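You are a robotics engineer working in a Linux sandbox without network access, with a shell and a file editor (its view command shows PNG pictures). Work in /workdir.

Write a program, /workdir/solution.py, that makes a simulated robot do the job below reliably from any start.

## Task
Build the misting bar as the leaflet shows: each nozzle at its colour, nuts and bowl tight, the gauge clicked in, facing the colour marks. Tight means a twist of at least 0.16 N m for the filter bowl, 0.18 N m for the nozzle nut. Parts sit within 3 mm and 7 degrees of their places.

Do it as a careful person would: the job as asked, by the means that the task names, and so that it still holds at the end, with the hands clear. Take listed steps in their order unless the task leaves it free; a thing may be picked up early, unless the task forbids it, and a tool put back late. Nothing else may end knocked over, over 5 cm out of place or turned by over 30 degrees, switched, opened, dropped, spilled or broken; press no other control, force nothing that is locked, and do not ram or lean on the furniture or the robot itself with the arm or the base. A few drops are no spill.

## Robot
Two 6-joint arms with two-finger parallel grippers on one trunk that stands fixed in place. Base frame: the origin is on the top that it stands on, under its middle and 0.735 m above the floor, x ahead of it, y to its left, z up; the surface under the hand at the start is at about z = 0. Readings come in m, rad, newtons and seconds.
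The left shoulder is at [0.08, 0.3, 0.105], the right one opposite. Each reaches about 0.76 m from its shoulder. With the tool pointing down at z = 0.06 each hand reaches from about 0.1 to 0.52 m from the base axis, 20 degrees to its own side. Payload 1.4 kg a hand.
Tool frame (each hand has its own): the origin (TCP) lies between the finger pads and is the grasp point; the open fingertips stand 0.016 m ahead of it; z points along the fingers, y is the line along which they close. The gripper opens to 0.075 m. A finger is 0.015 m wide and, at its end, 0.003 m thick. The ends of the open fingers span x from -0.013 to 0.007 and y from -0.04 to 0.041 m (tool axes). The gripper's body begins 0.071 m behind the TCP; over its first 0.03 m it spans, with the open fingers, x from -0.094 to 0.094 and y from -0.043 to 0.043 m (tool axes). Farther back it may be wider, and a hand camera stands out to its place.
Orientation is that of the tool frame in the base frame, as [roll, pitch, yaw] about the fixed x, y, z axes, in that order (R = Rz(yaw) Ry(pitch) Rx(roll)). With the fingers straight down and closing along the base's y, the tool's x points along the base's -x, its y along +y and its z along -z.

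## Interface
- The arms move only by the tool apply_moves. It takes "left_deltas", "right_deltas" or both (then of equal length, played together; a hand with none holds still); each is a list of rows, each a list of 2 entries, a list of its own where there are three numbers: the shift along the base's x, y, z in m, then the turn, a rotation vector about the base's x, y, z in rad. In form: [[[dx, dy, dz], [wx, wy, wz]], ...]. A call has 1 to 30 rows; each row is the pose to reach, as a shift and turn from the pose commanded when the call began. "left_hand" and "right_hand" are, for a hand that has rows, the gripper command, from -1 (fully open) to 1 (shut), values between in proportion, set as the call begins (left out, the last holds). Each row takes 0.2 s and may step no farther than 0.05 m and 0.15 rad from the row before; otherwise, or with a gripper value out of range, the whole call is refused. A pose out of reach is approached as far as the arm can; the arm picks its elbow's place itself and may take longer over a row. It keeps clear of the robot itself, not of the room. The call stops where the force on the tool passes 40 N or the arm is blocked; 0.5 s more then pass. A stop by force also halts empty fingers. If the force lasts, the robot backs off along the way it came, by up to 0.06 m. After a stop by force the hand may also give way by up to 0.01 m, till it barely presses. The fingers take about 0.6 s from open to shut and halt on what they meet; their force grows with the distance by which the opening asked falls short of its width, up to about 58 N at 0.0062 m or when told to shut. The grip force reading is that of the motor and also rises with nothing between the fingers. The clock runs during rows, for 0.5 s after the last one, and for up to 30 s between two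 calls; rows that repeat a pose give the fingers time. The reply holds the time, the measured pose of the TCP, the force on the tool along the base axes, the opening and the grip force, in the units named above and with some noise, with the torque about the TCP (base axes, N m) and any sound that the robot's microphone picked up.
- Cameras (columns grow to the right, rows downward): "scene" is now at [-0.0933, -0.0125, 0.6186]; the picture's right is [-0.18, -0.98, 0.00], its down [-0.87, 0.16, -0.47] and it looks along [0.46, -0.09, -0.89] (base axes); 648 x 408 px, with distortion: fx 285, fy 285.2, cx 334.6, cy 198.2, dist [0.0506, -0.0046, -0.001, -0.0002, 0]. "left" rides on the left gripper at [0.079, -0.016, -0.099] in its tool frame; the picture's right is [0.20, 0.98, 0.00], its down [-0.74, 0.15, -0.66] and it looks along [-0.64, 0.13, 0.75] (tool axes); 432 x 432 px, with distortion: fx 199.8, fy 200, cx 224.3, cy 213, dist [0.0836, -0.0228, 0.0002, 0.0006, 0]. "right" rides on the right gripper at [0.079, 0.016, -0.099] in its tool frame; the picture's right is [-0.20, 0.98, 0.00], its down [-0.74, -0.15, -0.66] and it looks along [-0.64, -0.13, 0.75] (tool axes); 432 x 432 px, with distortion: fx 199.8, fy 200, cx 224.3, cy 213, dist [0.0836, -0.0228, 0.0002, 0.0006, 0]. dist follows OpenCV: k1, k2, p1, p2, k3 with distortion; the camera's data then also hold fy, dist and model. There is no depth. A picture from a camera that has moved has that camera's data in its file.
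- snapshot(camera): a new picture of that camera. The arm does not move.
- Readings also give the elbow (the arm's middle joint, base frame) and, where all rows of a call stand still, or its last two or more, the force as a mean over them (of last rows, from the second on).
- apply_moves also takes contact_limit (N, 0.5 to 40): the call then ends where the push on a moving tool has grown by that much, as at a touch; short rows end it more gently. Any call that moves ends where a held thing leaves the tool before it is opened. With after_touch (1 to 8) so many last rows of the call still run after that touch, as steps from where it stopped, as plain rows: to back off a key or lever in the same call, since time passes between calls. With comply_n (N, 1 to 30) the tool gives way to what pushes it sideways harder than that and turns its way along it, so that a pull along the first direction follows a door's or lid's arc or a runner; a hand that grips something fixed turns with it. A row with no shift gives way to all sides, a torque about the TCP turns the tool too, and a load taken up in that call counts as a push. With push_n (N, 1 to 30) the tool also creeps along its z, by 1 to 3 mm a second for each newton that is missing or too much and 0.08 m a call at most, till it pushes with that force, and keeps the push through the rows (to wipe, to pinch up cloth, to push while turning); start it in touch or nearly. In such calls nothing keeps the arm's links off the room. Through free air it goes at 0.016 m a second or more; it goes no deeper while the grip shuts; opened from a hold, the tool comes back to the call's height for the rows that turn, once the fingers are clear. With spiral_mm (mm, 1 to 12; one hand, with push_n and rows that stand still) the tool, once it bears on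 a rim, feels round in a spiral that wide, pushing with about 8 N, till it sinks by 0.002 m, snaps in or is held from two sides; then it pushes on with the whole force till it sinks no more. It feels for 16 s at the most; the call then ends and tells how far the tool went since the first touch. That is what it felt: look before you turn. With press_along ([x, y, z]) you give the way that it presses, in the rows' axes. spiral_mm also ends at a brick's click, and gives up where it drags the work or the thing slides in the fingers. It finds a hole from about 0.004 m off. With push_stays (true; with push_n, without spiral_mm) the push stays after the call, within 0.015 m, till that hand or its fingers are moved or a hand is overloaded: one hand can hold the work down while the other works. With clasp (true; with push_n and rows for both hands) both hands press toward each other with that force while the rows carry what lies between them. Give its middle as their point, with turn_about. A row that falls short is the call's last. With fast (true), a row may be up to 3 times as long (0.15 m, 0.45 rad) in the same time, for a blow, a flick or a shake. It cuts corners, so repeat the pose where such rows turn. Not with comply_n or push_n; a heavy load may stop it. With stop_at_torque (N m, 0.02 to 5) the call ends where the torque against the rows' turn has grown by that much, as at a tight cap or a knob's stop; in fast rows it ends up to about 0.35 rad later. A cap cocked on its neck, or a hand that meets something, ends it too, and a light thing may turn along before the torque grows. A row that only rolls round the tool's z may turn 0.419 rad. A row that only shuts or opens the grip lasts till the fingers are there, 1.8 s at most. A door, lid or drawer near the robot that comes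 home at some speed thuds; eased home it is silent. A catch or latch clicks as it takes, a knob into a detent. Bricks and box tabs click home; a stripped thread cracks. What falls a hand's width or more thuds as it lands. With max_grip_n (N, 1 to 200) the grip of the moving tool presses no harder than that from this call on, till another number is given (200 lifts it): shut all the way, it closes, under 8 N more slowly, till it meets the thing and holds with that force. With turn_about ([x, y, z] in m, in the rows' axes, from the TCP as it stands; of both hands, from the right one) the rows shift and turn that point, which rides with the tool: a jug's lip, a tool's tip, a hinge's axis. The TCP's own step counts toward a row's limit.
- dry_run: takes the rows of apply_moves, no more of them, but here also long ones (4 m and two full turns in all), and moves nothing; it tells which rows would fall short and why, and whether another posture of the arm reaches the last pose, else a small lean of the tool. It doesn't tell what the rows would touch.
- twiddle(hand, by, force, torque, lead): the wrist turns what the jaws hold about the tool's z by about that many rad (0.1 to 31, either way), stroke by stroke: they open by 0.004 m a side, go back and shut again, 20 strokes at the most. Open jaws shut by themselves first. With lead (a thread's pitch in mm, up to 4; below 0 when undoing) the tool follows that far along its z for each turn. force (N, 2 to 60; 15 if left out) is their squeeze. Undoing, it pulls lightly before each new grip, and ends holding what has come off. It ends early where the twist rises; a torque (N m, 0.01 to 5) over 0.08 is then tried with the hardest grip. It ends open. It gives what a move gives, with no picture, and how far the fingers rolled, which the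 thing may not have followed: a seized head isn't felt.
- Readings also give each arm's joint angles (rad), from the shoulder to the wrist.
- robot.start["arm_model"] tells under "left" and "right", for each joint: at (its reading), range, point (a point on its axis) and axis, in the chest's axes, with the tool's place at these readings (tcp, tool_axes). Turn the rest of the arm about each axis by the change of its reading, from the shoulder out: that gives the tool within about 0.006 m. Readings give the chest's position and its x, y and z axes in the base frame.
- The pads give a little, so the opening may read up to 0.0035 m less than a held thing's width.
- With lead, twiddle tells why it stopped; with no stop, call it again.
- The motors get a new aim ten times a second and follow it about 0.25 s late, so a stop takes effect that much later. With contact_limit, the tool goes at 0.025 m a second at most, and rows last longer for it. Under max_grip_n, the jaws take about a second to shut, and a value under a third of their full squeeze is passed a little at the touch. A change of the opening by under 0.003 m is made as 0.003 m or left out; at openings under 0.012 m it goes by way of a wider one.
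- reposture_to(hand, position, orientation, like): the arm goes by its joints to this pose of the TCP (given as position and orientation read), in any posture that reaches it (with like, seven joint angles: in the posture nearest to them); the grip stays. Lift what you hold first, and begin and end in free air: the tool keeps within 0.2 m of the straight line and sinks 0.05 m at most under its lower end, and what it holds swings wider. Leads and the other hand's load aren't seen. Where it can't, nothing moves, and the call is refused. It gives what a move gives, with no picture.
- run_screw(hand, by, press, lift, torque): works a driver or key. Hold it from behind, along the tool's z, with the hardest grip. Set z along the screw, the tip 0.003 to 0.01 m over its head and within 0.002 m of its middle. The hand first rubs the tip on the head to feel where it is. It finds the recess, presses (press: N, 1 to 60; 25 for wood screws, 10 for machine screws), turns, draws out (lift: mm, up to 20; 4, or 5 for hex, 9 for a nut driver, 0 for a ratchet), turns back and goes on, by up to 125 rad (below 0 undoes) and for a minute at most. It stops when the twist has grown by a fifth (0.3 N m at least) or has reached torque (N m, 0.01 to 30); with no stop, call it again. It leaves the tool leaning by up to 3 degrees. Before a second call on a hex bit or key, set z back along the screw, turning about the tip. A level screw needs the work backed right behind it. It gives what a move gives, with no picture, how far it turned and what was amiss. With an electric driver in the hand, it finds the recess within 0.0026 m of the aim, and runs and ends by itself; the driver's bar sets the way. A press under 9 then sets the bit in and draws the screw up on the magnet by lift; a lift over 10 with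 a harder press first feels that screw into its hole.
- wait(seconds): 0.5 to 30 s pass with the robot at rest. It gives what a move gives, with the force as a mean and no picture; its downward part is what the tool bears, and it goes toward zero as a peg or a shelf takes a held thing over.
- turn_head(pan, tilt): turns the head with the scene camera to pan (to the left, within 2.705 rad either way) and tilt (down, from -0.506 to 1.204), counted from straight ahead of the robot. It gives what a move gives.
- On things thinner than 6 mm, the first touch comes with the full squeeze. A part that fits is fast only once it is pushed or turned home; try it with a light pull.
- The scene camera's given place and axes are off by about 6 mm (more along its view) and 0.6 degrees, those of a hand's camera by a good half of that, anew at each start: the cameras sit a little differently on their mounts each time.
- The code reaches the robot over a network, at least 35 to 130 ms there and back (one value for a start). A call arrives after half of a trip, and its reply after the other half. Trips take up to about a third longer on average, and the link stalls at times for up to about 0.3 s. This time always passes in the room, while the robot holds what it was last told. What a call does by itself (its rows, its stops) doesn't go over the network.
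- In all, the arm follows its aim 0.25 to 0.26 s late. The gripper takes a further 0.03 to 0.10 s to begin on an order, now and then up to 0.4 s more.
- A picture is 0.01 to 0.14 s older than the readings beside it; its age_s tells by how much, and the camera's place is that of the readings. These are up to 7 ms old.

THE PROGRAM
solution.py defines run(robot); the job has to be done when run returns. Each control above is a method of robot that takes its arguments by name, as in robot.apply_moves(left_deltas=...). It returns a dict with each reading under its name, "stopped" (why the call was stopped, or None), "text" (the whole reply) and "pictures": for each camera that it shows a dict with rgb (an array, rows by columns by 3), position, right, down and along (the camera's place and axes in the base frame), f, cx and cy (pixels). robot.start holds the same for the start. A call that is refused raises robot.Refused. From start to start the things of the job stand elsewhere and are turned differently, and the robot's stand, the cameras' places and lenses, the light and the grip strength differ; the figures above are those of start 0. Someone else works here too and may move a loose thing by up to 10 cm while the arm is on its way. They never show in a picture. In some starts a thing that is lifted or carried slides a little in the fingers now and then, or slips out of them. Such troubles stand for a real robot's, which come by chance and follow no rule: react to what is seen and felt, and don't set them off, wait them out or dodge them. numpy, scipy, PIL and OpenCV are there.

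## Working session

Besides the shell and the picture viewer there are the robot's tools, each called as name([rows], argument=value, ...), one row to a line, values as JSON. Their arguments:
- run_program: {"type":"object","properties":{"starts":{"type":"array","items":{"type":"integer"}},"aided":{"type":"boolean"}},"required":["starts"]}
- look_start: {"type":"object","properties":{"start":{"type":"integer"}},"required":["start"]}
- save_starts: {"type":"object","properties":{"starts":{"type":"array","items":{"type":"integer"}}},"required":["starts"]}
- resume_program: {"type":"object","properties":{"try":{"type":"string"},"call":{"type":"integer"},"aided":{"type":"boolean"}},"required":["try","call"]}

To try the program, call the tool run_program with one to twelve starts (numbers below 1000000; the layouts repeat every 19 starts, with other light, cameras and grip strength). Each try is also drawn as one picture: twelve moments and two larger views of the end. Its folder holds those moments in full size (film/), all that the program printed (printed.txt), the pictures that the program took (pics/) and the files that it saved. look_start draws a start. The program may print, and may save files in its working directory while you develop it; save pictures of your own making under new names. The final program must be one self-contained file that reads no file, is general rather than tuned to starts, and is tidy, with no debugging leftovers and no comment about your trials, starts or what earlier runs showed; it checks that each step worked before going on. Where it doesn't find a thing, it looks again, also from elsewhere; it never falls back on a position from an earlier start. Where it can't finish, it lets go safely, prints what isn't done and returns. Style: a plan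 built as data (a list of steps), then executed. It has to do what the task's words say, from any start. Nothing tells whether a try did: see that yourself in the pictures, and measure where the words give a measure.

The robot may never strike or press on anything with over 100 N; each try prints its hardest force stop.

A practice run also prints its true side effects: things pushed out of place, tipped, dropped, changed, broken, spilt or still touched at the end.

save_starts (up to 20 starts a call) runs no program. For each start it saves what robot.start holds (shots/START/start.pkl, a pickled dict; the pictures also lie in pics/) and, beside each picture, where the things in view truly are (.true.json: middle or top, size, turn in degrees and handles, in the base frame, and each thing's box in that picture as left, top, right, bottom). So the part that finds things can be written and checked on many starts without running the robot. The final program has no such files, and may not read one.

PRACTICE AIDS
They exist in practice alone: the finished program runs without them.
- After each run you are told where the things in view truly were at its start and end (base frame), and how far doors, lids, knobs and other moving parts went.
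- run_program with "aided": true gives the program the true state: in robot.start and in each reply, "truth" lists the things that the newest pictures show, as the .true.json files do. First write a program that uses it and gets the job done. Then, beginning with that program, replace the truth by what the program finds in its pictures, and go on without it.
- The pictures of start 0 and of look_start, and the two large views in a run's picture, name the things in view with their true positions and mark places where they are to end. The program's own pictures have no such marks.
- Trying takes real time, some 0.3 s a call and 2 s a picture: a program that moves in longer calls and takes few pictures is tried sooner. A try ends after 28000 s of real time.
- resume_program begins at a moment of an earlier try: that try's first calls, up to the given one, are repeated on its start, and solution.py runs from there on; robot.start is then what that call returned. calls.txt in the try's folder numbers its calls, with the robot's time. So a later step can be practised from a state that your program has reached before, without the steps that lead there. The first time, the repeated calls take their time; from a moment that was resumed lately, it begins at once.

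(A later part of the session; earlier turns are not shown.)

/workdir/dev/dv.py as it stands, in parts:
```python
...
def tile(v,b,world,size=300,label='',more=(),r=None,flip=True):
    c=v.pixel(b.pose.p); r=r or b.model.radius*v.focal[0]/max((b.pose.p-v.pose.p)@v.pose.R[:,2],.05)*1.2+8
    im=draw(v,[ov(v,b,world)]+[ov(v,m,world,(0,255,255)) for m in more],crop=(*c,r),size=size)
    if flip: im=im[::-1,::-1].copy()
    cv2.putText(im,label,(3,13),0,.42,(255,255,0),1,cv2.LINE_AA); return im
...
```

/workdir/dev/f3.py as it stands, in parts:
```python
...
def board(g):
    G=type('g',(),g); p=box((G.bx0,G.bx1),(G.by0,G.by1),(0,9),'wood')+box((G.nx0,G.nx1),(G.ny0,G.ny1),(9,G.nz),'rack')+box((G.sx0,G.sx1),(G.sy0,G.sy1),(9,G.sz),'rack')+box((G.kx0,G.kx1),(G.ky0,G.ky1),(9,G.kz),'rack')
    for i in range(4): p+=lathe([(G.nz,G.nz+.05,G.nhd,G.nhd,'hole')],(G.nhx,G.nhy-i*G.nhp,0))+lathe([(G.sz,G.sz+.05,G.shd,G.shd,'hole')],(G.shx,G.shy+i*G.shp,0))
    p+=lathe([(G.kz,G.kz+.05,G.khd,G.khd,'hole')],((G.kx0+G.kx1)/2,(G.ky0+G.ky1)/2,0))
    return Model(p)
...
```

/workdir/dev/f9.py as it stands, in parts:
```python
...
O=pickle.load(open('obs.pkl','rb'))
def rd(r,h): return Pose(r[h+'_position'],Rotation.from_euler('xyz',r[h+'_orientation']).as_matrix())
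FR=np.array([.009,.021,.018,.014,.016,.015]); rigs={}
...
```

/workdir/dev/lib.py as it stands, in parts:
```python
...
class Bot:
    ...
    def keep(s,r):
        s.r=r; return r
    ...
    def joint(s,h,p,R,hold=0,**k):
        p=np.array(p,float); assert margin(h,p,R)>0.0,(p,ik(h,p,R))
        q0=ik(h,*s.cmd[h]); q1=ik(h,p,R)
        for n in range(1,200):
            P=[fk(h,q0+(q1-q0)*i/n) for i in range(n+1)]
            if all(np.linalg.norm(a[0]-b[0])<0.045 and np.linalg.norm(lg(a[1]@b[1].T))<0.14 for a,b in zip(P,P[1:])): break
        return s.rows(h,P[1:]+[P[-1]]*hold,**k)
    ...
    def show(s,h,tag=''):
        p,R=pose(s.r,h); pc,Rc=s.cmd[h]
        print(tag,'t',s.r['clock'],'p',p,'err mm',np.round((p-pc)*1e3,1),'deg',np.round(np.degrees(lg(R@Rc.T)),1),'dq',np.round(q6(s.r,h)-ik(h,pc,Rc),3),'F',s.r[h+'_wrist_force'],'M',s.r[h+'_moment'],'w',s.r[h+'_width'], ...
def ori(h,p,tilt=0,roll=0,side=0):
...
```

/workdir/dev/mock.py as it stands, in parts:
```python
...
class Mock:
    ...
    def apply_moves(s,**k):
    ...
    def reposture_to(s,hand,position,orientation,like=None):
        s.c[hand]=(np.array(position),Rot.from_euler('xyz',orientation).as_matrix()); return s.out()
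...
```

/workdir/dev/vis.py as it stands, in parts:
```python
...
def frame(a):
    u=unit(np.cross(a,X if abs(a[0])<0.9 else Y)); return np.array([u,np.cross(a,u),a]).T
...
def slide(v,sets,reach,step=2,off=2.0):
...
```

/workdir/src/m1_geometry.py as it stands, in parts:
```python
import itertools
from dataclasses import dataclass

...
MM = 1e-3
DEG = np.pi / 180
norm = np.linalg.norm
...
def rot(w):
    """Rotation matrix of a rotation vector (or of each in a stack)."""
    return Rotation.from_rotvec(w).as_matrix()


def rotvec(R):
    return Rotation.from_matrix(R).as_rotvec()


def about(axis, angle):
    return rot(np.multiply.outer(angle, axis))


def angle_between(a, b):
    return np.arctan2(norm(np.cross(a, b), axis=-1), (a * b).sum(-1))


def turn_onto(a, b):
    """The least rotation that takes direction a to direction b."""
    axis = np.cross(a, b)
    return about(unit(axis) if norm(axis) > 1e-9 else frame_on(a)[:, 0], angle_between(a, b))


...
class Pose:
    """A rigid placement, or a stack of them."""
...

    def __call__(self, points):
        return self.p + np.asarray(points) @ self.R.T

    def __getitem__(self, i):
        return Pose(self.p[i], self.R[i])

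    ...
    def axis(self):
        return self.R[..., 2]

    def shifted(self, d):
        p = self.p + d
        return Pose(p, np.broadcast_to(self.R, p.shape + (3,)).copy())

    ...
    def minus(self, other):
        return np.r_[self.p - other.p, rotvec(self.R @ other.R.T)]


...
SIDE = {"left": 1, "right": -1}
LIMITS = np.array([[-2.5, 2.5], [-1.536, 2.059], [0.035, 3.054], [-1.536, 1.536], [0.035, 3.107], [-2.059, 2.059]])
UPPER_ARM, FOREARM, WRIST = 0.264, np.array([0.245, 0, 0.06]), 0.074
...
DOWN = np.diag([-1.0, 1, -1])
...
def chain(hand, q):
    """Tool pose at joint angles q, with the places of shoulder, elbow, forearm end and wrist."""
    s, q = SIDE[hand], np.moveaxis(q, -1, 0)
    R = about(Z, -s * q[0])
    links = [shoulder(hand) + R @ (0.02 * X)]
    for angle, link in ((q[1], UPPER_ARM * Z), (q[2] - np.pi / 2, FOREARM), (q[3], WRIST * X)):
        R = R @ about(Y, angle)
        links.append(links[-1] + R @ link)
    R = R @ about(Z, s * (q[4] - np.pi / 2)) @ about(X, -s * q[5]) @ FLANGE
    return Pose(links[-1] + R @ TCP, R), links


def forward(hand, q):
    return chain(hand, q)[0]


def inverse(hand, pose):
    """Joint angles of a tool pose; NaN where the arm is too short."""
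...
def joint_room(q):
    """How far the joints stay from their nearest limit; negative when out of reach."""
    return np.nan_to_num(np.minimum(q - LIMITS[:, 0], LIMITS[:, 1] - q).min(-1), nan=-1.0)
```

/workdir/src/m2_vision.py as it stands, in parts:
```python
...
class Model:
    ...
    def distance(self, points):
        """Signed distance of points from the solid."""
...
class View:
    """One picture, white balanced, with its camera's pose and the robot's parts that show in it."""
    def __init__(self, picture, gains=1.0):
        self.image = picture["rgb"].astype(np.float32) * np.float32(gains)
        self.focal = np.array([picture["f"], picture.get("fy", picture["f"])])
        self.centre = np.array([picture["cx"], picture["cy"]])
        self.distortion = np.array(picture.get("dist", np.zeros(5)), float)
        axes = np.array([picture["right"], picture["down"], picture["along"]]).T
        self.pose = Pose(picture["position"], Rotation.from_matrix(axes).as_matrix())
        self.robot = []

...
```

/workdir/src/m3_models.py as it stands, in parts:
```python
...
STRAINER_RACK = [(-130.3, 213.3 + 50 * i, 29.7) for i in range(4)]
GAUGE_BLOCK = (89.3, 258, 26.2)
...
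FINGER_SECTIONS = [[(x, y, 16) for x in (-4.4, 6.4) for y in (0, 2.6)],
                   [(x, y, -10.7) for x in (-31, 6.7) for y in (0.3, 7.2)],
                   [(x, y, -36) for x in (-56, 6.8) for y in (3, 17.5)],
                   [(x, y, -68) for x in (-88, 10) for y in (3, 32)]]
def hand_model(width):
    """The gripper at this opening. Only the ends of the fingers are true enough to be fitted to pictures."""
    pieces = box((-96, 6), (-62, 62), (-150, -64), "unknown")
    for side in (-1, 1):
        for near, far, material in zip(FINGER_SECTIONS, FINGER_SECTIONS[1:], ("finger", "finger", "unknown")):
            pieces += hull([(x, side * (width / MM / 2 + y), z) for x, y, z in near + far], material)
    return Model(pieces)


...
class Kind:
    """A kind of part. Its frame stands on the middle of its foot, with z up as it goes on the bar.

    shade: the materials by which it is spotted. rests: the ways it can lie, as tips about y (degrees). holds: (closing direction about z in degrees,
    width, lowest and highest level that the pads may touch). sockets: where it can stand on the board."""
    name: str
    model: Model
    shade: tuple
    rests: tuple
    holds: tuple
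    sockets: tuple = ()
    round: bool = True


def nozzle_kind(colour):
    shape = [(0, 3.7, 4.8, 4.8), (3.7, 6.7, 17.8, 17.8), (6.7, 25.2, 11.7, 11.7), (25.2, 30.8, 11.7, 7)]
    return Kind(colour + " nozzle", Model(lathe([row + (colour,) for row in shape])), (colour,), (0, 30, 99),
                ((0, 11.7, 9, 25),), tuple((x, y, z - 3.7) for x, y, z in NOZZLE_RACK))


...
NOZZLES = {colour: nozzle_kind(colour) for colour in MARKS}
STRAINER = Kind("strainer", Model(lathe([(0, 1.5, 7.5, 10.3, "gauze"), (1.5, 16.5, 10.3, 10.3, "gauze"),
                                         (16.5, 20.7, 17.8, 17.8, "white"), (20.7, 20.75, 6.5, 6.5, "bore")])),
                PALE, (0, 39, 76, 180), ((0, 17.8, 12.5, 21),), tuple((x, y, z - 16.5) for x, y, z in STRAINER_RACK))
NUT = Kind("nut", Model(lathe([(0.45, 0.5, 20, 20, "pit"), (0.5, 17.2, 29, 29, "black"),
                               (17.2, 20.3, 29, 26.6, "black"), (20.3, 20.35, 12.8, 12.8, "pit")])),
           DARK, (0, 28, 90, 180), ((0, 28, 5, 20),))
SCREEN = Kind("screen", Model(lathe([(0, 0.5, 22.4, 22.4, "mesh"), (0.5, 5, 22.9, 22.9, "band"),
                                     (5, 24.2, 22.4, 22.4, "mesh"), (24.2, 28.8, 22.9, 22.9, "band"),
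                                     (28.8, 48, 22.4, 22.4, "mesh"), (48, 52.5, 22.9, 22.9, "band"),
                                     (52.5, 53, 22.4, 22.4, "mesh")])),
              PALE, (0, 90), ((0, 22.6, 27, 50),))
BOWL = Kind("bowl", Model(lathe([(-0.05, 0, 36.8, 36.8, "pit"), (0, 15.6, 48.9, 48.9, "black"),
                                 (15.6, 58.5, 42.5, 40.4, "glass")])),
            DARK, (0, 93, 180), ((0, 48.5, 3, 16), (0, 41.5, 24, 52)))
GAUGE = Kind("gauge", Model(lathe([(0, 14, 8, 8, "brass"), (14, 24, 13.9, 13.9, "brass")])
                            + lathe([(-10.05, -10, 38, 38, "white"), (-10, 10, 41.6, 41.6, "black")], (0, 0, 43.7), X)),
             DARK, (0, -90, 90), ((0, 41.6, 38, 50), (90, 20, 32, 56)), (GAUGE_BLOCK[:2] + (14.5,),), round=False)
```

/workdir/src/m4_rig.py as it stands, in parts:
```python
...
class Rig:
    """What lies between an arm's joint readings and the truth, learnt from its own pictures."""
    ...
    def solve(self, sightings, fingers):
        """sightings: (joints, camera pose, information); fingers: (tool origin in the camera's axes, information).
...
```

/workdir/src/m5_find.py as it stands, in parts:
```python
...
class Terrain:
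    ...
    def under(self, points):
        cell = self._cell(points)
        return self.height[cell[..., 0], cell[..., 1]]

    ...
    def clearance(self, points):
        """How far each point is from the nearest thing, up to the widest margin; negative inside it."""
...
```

```bash
cd /workdir
python3 - <<'E'
import re
p='/workdir/src/m3_models.py'; s=open(p).read()
s=s.replace('''    shade: the materials by which it is spotted. rests: the ways it can lie, as tips about y (degrees). holds: (closing direction about z in degrees,
    width, lowest and highest level that the pads may touch). sockets: where it can stand on the board."""''','''    shade: the materials by which it is spotted. rests: the ways it can lie, as tips about y in degrees.
    holds: (closing direction about z in degrees, width, level, how far the fingertips may pass that level).
    parkings: (tip, by how much it may lean when let go) for putting it down. sockets: holes for it on the board."""''')
s=s.replace("    holds: tuple\n    sockets: tuple = ()","    holds: tuple\n    parkings: tuple\n    sockets: tuple = ()")
s=s.replace("((0, 11.7, 9, 25),), tuple","((0, 11.7, 19, (10, 6, 3)),), ((99, 20),), tuple")
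s=s.replace("PALE, (0, 39, 76, 180), ((0, 17.8, 12.5, 21),), tuple((x, y, z - 16.5) for x, y, z in STRAINER_RACK))","PALE, (0, 39, 76, 180), ((0, 17.8, 18.6, (5.5, 3.5, 1.8)),), ((76, 20),),\n                tuple((x, y, z - 16.5) for x, y, z in STRAINER_RACK))")
s=s.replace("DARK, (0, 28, 90, 180), ((0, 28, 5, 20),))","DARK, (0, 28, 90, 180), ((0, 28.5, 11, (7, 4)),), ((0, 25), (90, 10)))")
s=s.replace("PALE, (0, 90), ((0, 22.6, 27, 50),))","PALE, (0, 90), ((0, 22.6, 42, (12, 6)),), ((0, 10), (90, 20)))")
s=s.replace("DARK, (0, 93, 180), ((0, 48.5, 3, 16), (0, 41.5, 24, 52)))","DARK, (0, 93, 180), ((0, 48.5, 9, (6,)), (0, 41.5, 34, (12,))), ((0, 20), (93, 20)))")
s=s.replace("DARK, (0, -90, 90), ((0, 41.6, 38, 50), (90, 20, 32, 56)), (GAUGE_BLOCK[:2] + (14.5,),), round=False)","DARK, (0, -90, 90), ((0, 41.6, 43.7, (10, 5)), (90, 20, 47, (12,))), ((-90, 20),),\n             (GAUGE_BLOCK[:2] + (14.5,),), round=False)")
open(p,'w').write(s)
p='/workdir/src/m1_geometry.py'; s=open(p).read()
s=s.replace("[0.035, 3.054], [-1.536, 1.536], [0.035, 3.107]","[0.45, 3.054], [-1.536, 1.536], [0.3, 2.84]")
s=s.replace("import itertools\n","import functools\nimport itertools\n")
s=s.replace('''    def __call__(self, points):
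        return self.p + np.asarray(points) @ self.R.T
''','''    def __call__(self, points):
        points = np.asarray(points)
        origin = self.p if points.ndim == 1 else self.p[..., None, :]
        return origin + points @ np.swapaxes(self.R, -1, -2)
''')
open(p,'w').write(s)
E
cat > src/m6_arm.py <<'E'
from m5_find import *  # dev

# ---------------------------------------------------------------- driving a soft arm

class Setback(Exception):
    """Something did not go as planned; the step is tried again from what the cameras show."""


def subdivided(hand, path, shift, turn):
    """The joint path with points put in so that the tool steps no farther than this."""
    while True:
        tools = forward(hand, path)
        steps = np.maximum(norm(np.diff(tools.p, axis=0), axis=1) / shift,
                           norm(rotvec(tools.R[1:] @ np.swapaxes(tools.R[:-1], 1, 2)), axis=1) / turn)
        steps = np.maximum(steps, abs(np.diff(path, axis=0)).max(1) / (1.5 * turn))
        if steps.max() <= 1:
            return path
        path = np.concatenate([path[:1]] + [np.linspace(a, b, int(n) + 2)[1:] for a, b, n in zip(path, path[1:], steps)])


def paced(hand, path, pace):
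    """Points along a joint path, one for each row, that start briskly and ease to a stop."""
    path = subdivided(hand, path, 0.01, 0.03)
    tools = forward(hand, path)
    steps = np.maximum(norm(np.diff(tools.p, axis=0), axis=1) / 0.045,
                       norm(rotvec(tools.R[1:] @ np.swapaxes(tools.R[:-1], 1, 2)), axis=1) / 0.135)
    along = np.r_[0, np.cumsum(np.maximum(steps, abs(np.diff(path, axis=0)).max(1) / 0.2) + 1e-9)]
    left, step = [0.0], 0.06
    while left[-1] < along[-1]:
        left.append(left[-1] + min(step, pace, 0.6 * (along[-1] - left[-1]) + 0.3))
        step *= 2.2
    marks = along[-1] * (1 - np.array(left[::-1]) / left[-1])
    return np.stack([np.interp(marks, along, joint) for joint in path.T], 1)


class Arm:
    """One arm: its readings, its last command, and moves that allow for the friction and play of its joints."""

    PLAY = np.array([0.17, 0.08, 0.02, 0.03, 0.12, 0.09]) * DEG
    LAG = np.array([0.007, 0.018, 0.017, 0.015, 0.015, 0.015])
    OPEN = 0.075

    def __init__(self, robot, hand):
        self.robot, self.hand = robot, hand
        self.note(robot.start)
        self.aim, self.aim_known = self.q, False
        self.rig = Rig(hand, self.reading.inv @ View(robot.start["pictures"][hand]).pose)
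        self.part = self.in_hand = None

    def note(self, reply):
        def read(name):
            return np.array(reply[f"{self.hand}_{name}"])

        self.reading = Pose(read("position"), Rotation.from_euler("xyz", read("orientation")).as_matrix())
        joints, solved = np.delete(read("joint angles"), 2), inverse(self.hand, self.reading)
        self.q = solved if abs(solved - joints).max() < 0.006 else joints
        self.width, self.force, self.moment = float(read("width")), read("wrist_force"), read("moment")
        return reply

    @property
    def lean(self):
        """Which way each joint is being pulled, from -1 to 1 where it begins to slide."""
        return np.clip((self.aim - self.q) / self.LAG, -1, 1)

    @property
    def links(self):
        return self.q - self.PLAY * np.clip(1.5 * self.lean, -1, 1)

    @property
    def tool(self):
        return self.rig.tool(self.links)

    def anchor(self, q=None):
        """Gives the arm an absolute command, so that later rows start from a known pose. Needs free air."""
        q = self.q if q is None else q
        pose = forward(self.hand, q)
        self.note(self.robot.reposture_to(hand=self.hand, position=pose.p.tolist(), like=np.insert(q, 2, 0).tolist(),
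                                          orientation=Rotation.from_matrix(pose.R).as_euler("xyz").tolist()))
        self.aim, self.aim_known = q, True

    def send(self, aims, width=None, **options):
        """Commands these joint angles, one row each. Returns why the arm stopped early, or None."""
        aims = np.clip(aims, LIMITS[:, 0] - 0.02, LIMITS[:, 1] + 0.02)
        aims = subdivided(self.hand, np.vstack([self.aim, aims]), 0.049, 0.148)[1:]
        if width is not None:
            options[f"{self.hand}_hand"] = float(np.clip(1 - 2 * width / self.OPEN, -1, 1))
        for rows in np.array_split(aims, (len(aims) + 29) // 30):
            origin, poses = forward(self.hand, self.aim), forward(self.hand, rows)
            deltas = np.stack([poses.p - origin.p, rotvec(poses.R @ origin.R.T)], 1)
            reply = self.note(self.robot.apply_moves(**{f"{self.hand}_deltas": deltas.tolist()}, **options))
            self.aim = rows[-1]
            if reply["stopped"] or "out of reach" in reply["text"]:
                self.aim, self.aim_known = self.q, False
                return reply["stopped"] or "out of reach"
        return None

    def follow(self, path, pace=1.0, **options):
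        """Takes the links through these joint angles, leading each joint by what its friction holds back."""
        path = paced(self.hand, np.vstack([self.links, path]), pace)
        lean, slack, aims = self.lean, self.aim - self.links - (self.LAG + self.PLAY) * self.lean, []
        for before, q in zip(path, path[1:]):
            lean = np.clip(lean + (q - before) / 0.003, -1, 1)
            slack = slack * np.clip(1 - abs(q - before) / 0.01, 0, 1)
            aims.append(q + (self.LAG + self.PLAY) * lean + slack)
        return self.send(np.array(aims), **options)

    def line(self, start, goal):
        """Joint angles along the straight way between two tool poses."""
        change = goal.minus(start)
        share = np.linspace(0, 1, int(max(norm(change[:3]) / 0.008, norm(change[3:]) / 0.05)) + 2)[1:, None]
        path = self.rig.joints(Pose(start.p + share * change[:3], rot(share * change[3:]) @ start.R))
        if joint_room(path).min() < 0:
            raise Setback(f"the {self.hand} arm cannot reach that far")
        return path

    def glide(self, goal, pace=0.3, **options):
        return self.follow(self.line(self.tool, goal), pace, **options)

    def grip(self, width, rows=3, **options):
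        return self.send(np.tile(self.aim, (rows, 1)), width=width, **options)

    def slopes(self, point):
        """How a point in the tool's frame moves with each joint."""
        places = self.rig.tool(self.links + 1e-5 * np.vstack([np.zeros(6), np.eye(6)]))(point)
        return (places[1:] - places[0]).T / 1e-5

    def swing(self, rise, point, pace=0.1, **options):
        """Raises or lowers a point of the tool with the shoulder alone, which leaves the other joints undisturbed."""
        return self.follow(self.links + np.eye(6)[1] * rise / self.slopes(point)[2, 1], pace, **options)

    def trim(self, point, target, tolerance, tries=8):
        """Creeps with the wrist until a swing would take a point of the tool to the target. Returns the miss."""
        lead = {way: self.LAG * 0.75 for way in (-1, 1)}
        for attempt in range(tries + 1):
            J, miss = self.slopes(point), target - self.tool(point)
            level = np.c_[np.eye(2), -J[:2, 1] / J[2, 1]]
            J, miss = level @ J, level @ miss
            if norm(miss) < tolerance or attempt == tries:
                return norm(miss)
            choices = []
            for joints in ([3], [4], [5], [3, 4], [3, 5], [4, 5]):
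                A = J[:, joints]
                change = np.linalg.solve(A.T @ A + 4e-5 * np.eye(len(joints)), A.T @ miss)
                doubt = norm(A, axis=0) * np.where(change * self.lean[joints] > 0.5 * abs(change), 0.001, 0.002)
                choices.append((norm(miss - A @ change) ** 2 + doubt @ doubt + 2e-5 * change @ change, joints, change))
            _, joints, change = min(choices, key=lambda c: c[0])
            aim, before, links = self.aim.copy(), self.q, self.links
            for j, step in zip(joints, change):
                way = int(np.sign(step))
                lead[way][j] = max(lead[way][j], way * (aim[j] - before[j]))
                aim[j] = links[j] + 0.9 * step + way * (self.PLAY[j] + lead[way][j])
            self.send(aim[None])
            for j, step in zip(joints, change):
                way = int(np.sign(step))
                lead[way][j] = way * (aim[j] - self.q[j])
E
cat > src/m7_plan.py <<'E'
from m6_arm import *  # dev

# ---------------------------------------------------------------- planning: clearances, routes, grasps

@functools.lru_cache(None)
def hand_points(width):
    """Points all over the hand at an opening in mm, and the clearance that each must keep."""
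    sections = np.array([(s[0][2], s[0][0], s[3][0], s[0][1], s[3][1]) for s in FINGER_SECTIONS[::-1]], float)
    points = []
    for z in (16, 9, 1, -10, -23, -36, -52, -68):
        back, front, inner, outer = (np.interp(z, sections[:, 0], column) for column in sections.T[1:])
        points += [(x, side * (width / 2 + y), z) for side in (-1, 1) for y in (inner, outer)
                   for x in np.linspace(back, front, int((front - back) / (7 - z / 10)) + 2)]
    points += itertools.product(np.linspace(-96, 8, 6), np.linspace(-45, 45, 5), [-70])
    points += itertools.product((-96, -44, 8), (-45, 0, 45), (-100, -135, -170))
    points += itertools.product((40, 70, 96), (-36, 0, 36), (-76, -100, -130))
    points = np.array(points) * MM
    return points, np.interp(points[:, 2], [-0.06, 0.016], [6 * MM, 0.3 * MM])


def balls(hand, q):
    """The arm as balls, from the shoulder to the fingertips: centres and radii."""
    tool, (root, elbow, forearm, wrist) = chain(hand, q)
    centres = [root, (2 * root + elbow) / 3, (root + 2 * elbow) / 3, elbow, (elbow + forearm) / 2, forearm, wrist,
               tool([-0.044, 0, -0.1]), tool([0.079, 0, -0.099]), tool([-0.02, 0, -0.04]), tool.p]
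    return np.stack(centres, -2), np.array([50, 45, 45, 55, 50, 50, 45, 60, 30, 50, 30]) * MM


@dataclass
class Grasps:
    """The ways to hold a kind of part: tool poses in its frame, with width, tilt from its axis, style and cost."""
    tool: Pose
    width: np.ndarray
    tilt: np.ndarray
    style: np.ndarray
    cost: np.ndarray


@functools.lru_cache(None)
def grasps_of(kind):
    rows, style = [], 0
    for rank, (direction, width, level, overs) in enumerate(kind.holds):
        pads = hand_points(round(width))[0]
        for spin, over in itertools.product((direction,) if kind.round else (direction, direction + 180), overs):
            style += 1
            for tilt in np.arange(-175, 181, 5) * DEG:
                R = about(Z, spin * DEG) @ about(Y, tilt) @ DOWN
                tool = Pose(level * MM * Z + R @ np.array([-1, 0, over - 16]) * MM, R)
                if kind.model.distance(tool(pads)).min() > -1.2 * MM:
                    rows.append((tool.p, R, width * MM, tilt, style, 0.5 * (1 - over / overs[0])))
    p, R, *rest = map(np.array, zip(*rows))
    return Grasps(Pose(p, R), *rest)


@dataclass(eq=False)
class Station:
    """A pose in which a part is taken or put.

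    lift: the straight way up from it. slack: how far the part may lean when let go there.
    tilt: how far the tool may lean from the part's axis. turn: the roll that the wrist must have to spare."""
    pose: Pose
    lift: float = 0.025
    slack: float = 0.0
    tilt: float = np.pi
    cost: float = 0.0
    gap: float = 0.014
    mouth: np.ndarray = None


class Planner:
    """Finds clear routes, grasps, and places to put a part down for a better grasp."""

    def __init__(self, arms):
        self.arms = arms
        self.random = np.random.default_rng(0)

    def room(self, arm, q, width, terrain, load=None, others=True):
        """Clearance to spare in each of these postures, with the points of a load in the tool's frame."""
        points, margins = hand_points(round(width / MM))
        if load is not None:
            points, margins = np.r_[points, load], np.r_[margins, np.zeros(len(load))]
        spare = (terrain.clearance(arm.rig.tool(q)(points)) - margins).min(-1)
        centres, radii = balls(arm.hand, q)
        shell = centres[:, 4:7, None] + 0.055 * np.array([X, Y, -Y, -Z])
        spare = np.minimum(spare, terrain.clearance(shell).min((1, 2)))
        own = norm(centres[:, 7:, None] - centres[:, None, :3], axis=-1) - radii[7:, None] - radii[:3]
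        spare = np.minimum(spare, own.min((1, 2)) + 0.005)
        for other in self.arms if others else ():
            if other is not arm:
                apart = norm(centres[:, :, None] - balls(other.hand, other.q)[0], axis=-1) - radii[:, None] - radii
                spare = np.minimum(spare, apart.min((1, 2)) - 0.01)
        return spare

    def route(self, arm, goal, width, terrain, load=None):
        """Joint waypoints that take the arm clear of everything to the goal, or None."""
        start, up = arm.links, -np.eye(6)[1]
        ends = self.room(arm, np.array([start, goal]), width, terrain, load)
        routes = [[goal]] + [[start + a * up, goal + b * up, goal] for a, b in
                             itertools.product((0, 0.06, 0.14, 0.25, 0.4, 0.6), repeat=2) if a or b]
        routes.sort(key=lambda r: abs(np.diff([start] + r, axis=0)).max(1).sum() + abs(np.diff([start] + r, axis=0))[:, 1].sum())
        for _ in range(120):
            rise = self.random.uniform(0.05, 0.4, 2)
            middle = (start + goal) / 2 + 0.4 * up + self.random.normal(0, (0.2, 0.3, 0.35, 0.35, 0.2, 0.4))
            routes.append([start + rise[0] * up, middle, goal + rise[1] * up, goal])
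        for want in (0.016, 0.007):
            for waypoints in routes:
                path = np.array([start] + waypoints)
                if joint_room(path[1:-1]).min(initial=1) < 0.02:
                    continue
                path = subdivided(arm.hand, path, 0.012, 0.08)
                gone = np.r_[0, np.cumsum(norm(np.diff(forward(arm.hand, path).p, axis=0), axis=1))]
                need = np.minimum(want, np.minimum(ends[0] + 0.15 * gone, ends[1] + 0.15 * (gone[-1] - gone)) - 2 * MM)
                if all((self.room(arm, path[part], width, terrain, load) >= need[part]).all()
                       for part in (slice(0, None, 4), slice(None))):
                    return np.array(waypoints)
        return None

    def rate(self, arm, tools, width, station, terrain):
        """Cost of using each of these tool poses at the station; infinite where the arm cannot."""
        cost = np.full(len(tools.p), np.inf)
        i = np.flatnonzero((tools.axis[:, 2] < -0.3) & (abs(tools.R[:, 2, 1]) < 0.65))
        if not len(i):
            return cost
        q = arm.rig.joints(tools[i])
        reach = np.minimum(joint_room(q), joint_room(arm.rig.joints(tools[i].shifted(station.lift * Z))))
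        i, q, reach = i[reach > 0.07], q[reach > 0.07], reach[reach > 0.07]
        for each in np.unique(width[i]):
            k = width[i] == each
            spare = self.room(arm, q[k], each + station.gap, terrain, others=False)
            lean = angle_between(tools.axis[i[k]], -Z)
            cost[i[k]] = (np.where(spare > 0, 0.6 * np.exp(-spare / 0.002), np.inf) + 1.5 * np.exp(-reach[k] / 0.15)
                          + 0.8 * lean**2 + 3 * tools.R[i[k], 2, 1] ** 2 + 0.05 * q[k, 5] ** 2
                          + 0.5 * (q[k, 4] - np.pi / 2) ** 2)
        return cost

    def spins(self, kind, pose):
        """The poses that are the same to this kind of part, beginning with the one whose y is level."""
        if not kind.round:
            return Pose(pose.p[None], pose.R[None])
        level = turn_onto(Z, pose.axis)
        level = level @ about(Z, np.arctan2(pose.axis[1], pose.axis[0]))
        return Pose(np.tile(pose.p, (24, 1)), level @ about(Z, np.arange(24) * np.pi / 12))

    def options(self, arm, kind, station, terrain):
        """For each grasp of the kind, its least cost at the station and the tool pose that has it."""
        grasps, spins = grasps_of(kind), self.spins(kind, station.pose)
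        tools = spins[:, None] @ grasps.tool
        usable = np.broadcast_to(abs(grasps.tilt) <= station.tilt + 1e-6, tools.p.shape[:2])
        cost = np.full(usable.shape, np.inf)
        cost[usable] = self.rate(arm, tools[usable], np.broadcast_to(grasps.width, usable.shape)[usable], station, terrain)
        return cost.min(0), tools[cost.argmin(0), np.arange(cost.shape[1])]

    def first_leg(self, kind, source, goal, tiers, terrain, shunned=()):
        """The arm, grasp, tool pose and station of the first carry on the best way from source to goal, or None.

        tiers: groups of stations on the way, each tried only if those before do not suffice."""
        grasps = grasps_of(kind)
        leaning = abs((grasps.tilt[:, None] - grasps.tilt + np.pi) % (2 * np.pi) - np.pi)
        leaning[grasps.style[:, None] != grasps.style] = np.inf
        stations, takes, puts = [], [], []
        for tier in itertools.chain([[source, goal]], tiers):
            for station in tier:
                found = [self.options(arm, kind, station, terrain) for arm in self.arms]
                penalty = np.where(leaning <= station.slack + 1e-6, 2.5 * np.minimum(leaning, 1), np.inf)
                stations.append(station)
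                takes.append(np.array([cost + grasps.cost for cost, _ in found]))
                puts.append(np.array([(cost + penalty).min(1) + station.cost for cost, _ in found]))
                if station is source:
                    tools = [tool for _, tool in found]
                    for hand, tilt in shunned:
                        takes[0][[arm.hand for arm in self.arms].index(hand)] += 1.5 * (abs(grasps.tilt - tilt) < 8 * DEG)
            legs = np.array([[(take + put).min() for put in puts] for take in takes])
            rest = np.where(np.arange(len(stations)) == 1, 0, np.inf)
            for _ in range(3):
                rest[2:] = (legs + rest).min(1)[2:]
            best = (legs[0] + rest).argmin()
            if legs[0, best] + rest[best] < np.inf:
                a, g = np.unravel_index((takes[0] + puts[best]).argmin(), takes[0].shape)
                return self.arms[a], g, tools[a][g], stations[best]
        return None

    def put_pose(self, arm, station, terrain):
        """The best tool pose for putting the held part at the station, or None."""
        kind, in_hand = arm.part.kind, arm.in_hand
        leans = np.arange(-station.slack, station.slack + 1e-6, 5 * DEG)
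        holds = Pose(np.zeros((len(leans), 3)), about(Y, leans)) @ in_hand
        tools = self.spins(kind, station.pose)[:, None] @ holds.inv
        tools = Pose(tools.p.reshape(-1, 3), tools.R.reshape(-1, 3, 3))
        if station.mouth is None:
            parts = tools @ in_hand
            tools = tools.shifted((station.pose(kind.model.centre) - parts(kind.model.centre)) * [1, 1, 0])
            points = (tools @ in_hand)(kind.model.points)
            tools = tools.shifted(Z * (terrain.under(points) - points[..., 2]).max(1)[:, None])
        cost = self.rate(arm, tools, np.full(len(tools.p), arm.width), station, terrain)
        cost += 2.5 * np.tile(abs(leans), len(cost) // len(leans))
        return tools[cost.argmin()] if cost.min() < np.inf else None
E
cd src && OMP_NUM_THREADS=1 python3 -c "
import time
from m7_plan import *
for k in (NOZZLES['red'],STRAINER,NUT,SCREEN,BOWL,GAUGE):
    t=time.time(); g=grasps_of(k); print(k.name,len(g.tilt),round(time.time()-t,2),[(s,round(g.tilt[g.style==s].min()/DEG),round(g.tilt[g.style==s].max()/DEG),(g.style==s).sum()) for s in np.unique(g.style)])
print(len(hand_points(20)[0]))
"
```

```text
red nozzle 209 0.07 [(np.int64(1), -175, 180, np.int64(72)), (np.int64(2), -175, 180, np.int64(72)), (np.int64(3), -175, 180, np.int64(65))]
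strainer 216 0.07 [(np.int64(1), -175, 180, np.int64(72)), (np.int64(2), -175, 180, np.int64(72)), (np.int64(3), -175, 180, np.int64(72))]
nut 144 0.04 [(np.int64(1), -175, 180, np.int64(72)), (np.int64(2), -175, 180, np.int64(72))]
screen 144 0.07 [(np.int64(1), -175, 180, np.int64(72)), (np.int64(2), -175, 180, np.int64(72))]
bowl 120 0.04 [(np.int64(1), -175, 180, np.int64(72)), (np.int64(2), -155, 80, np.int64(48))]
gauge 432 0.13 [(np.int64(1), -175, 180, np.int64(72)), (np.int64(2), -175, 180, np.int64(72)), (np.int64(3), -175, 180, np.int64(72)), (np.int64(4), -175, 180, np.int64(72)), (np.int64(5), -175, 180, np.int64(72)), (np.int64(6), -175, 180, np.int64(72))]
284
```

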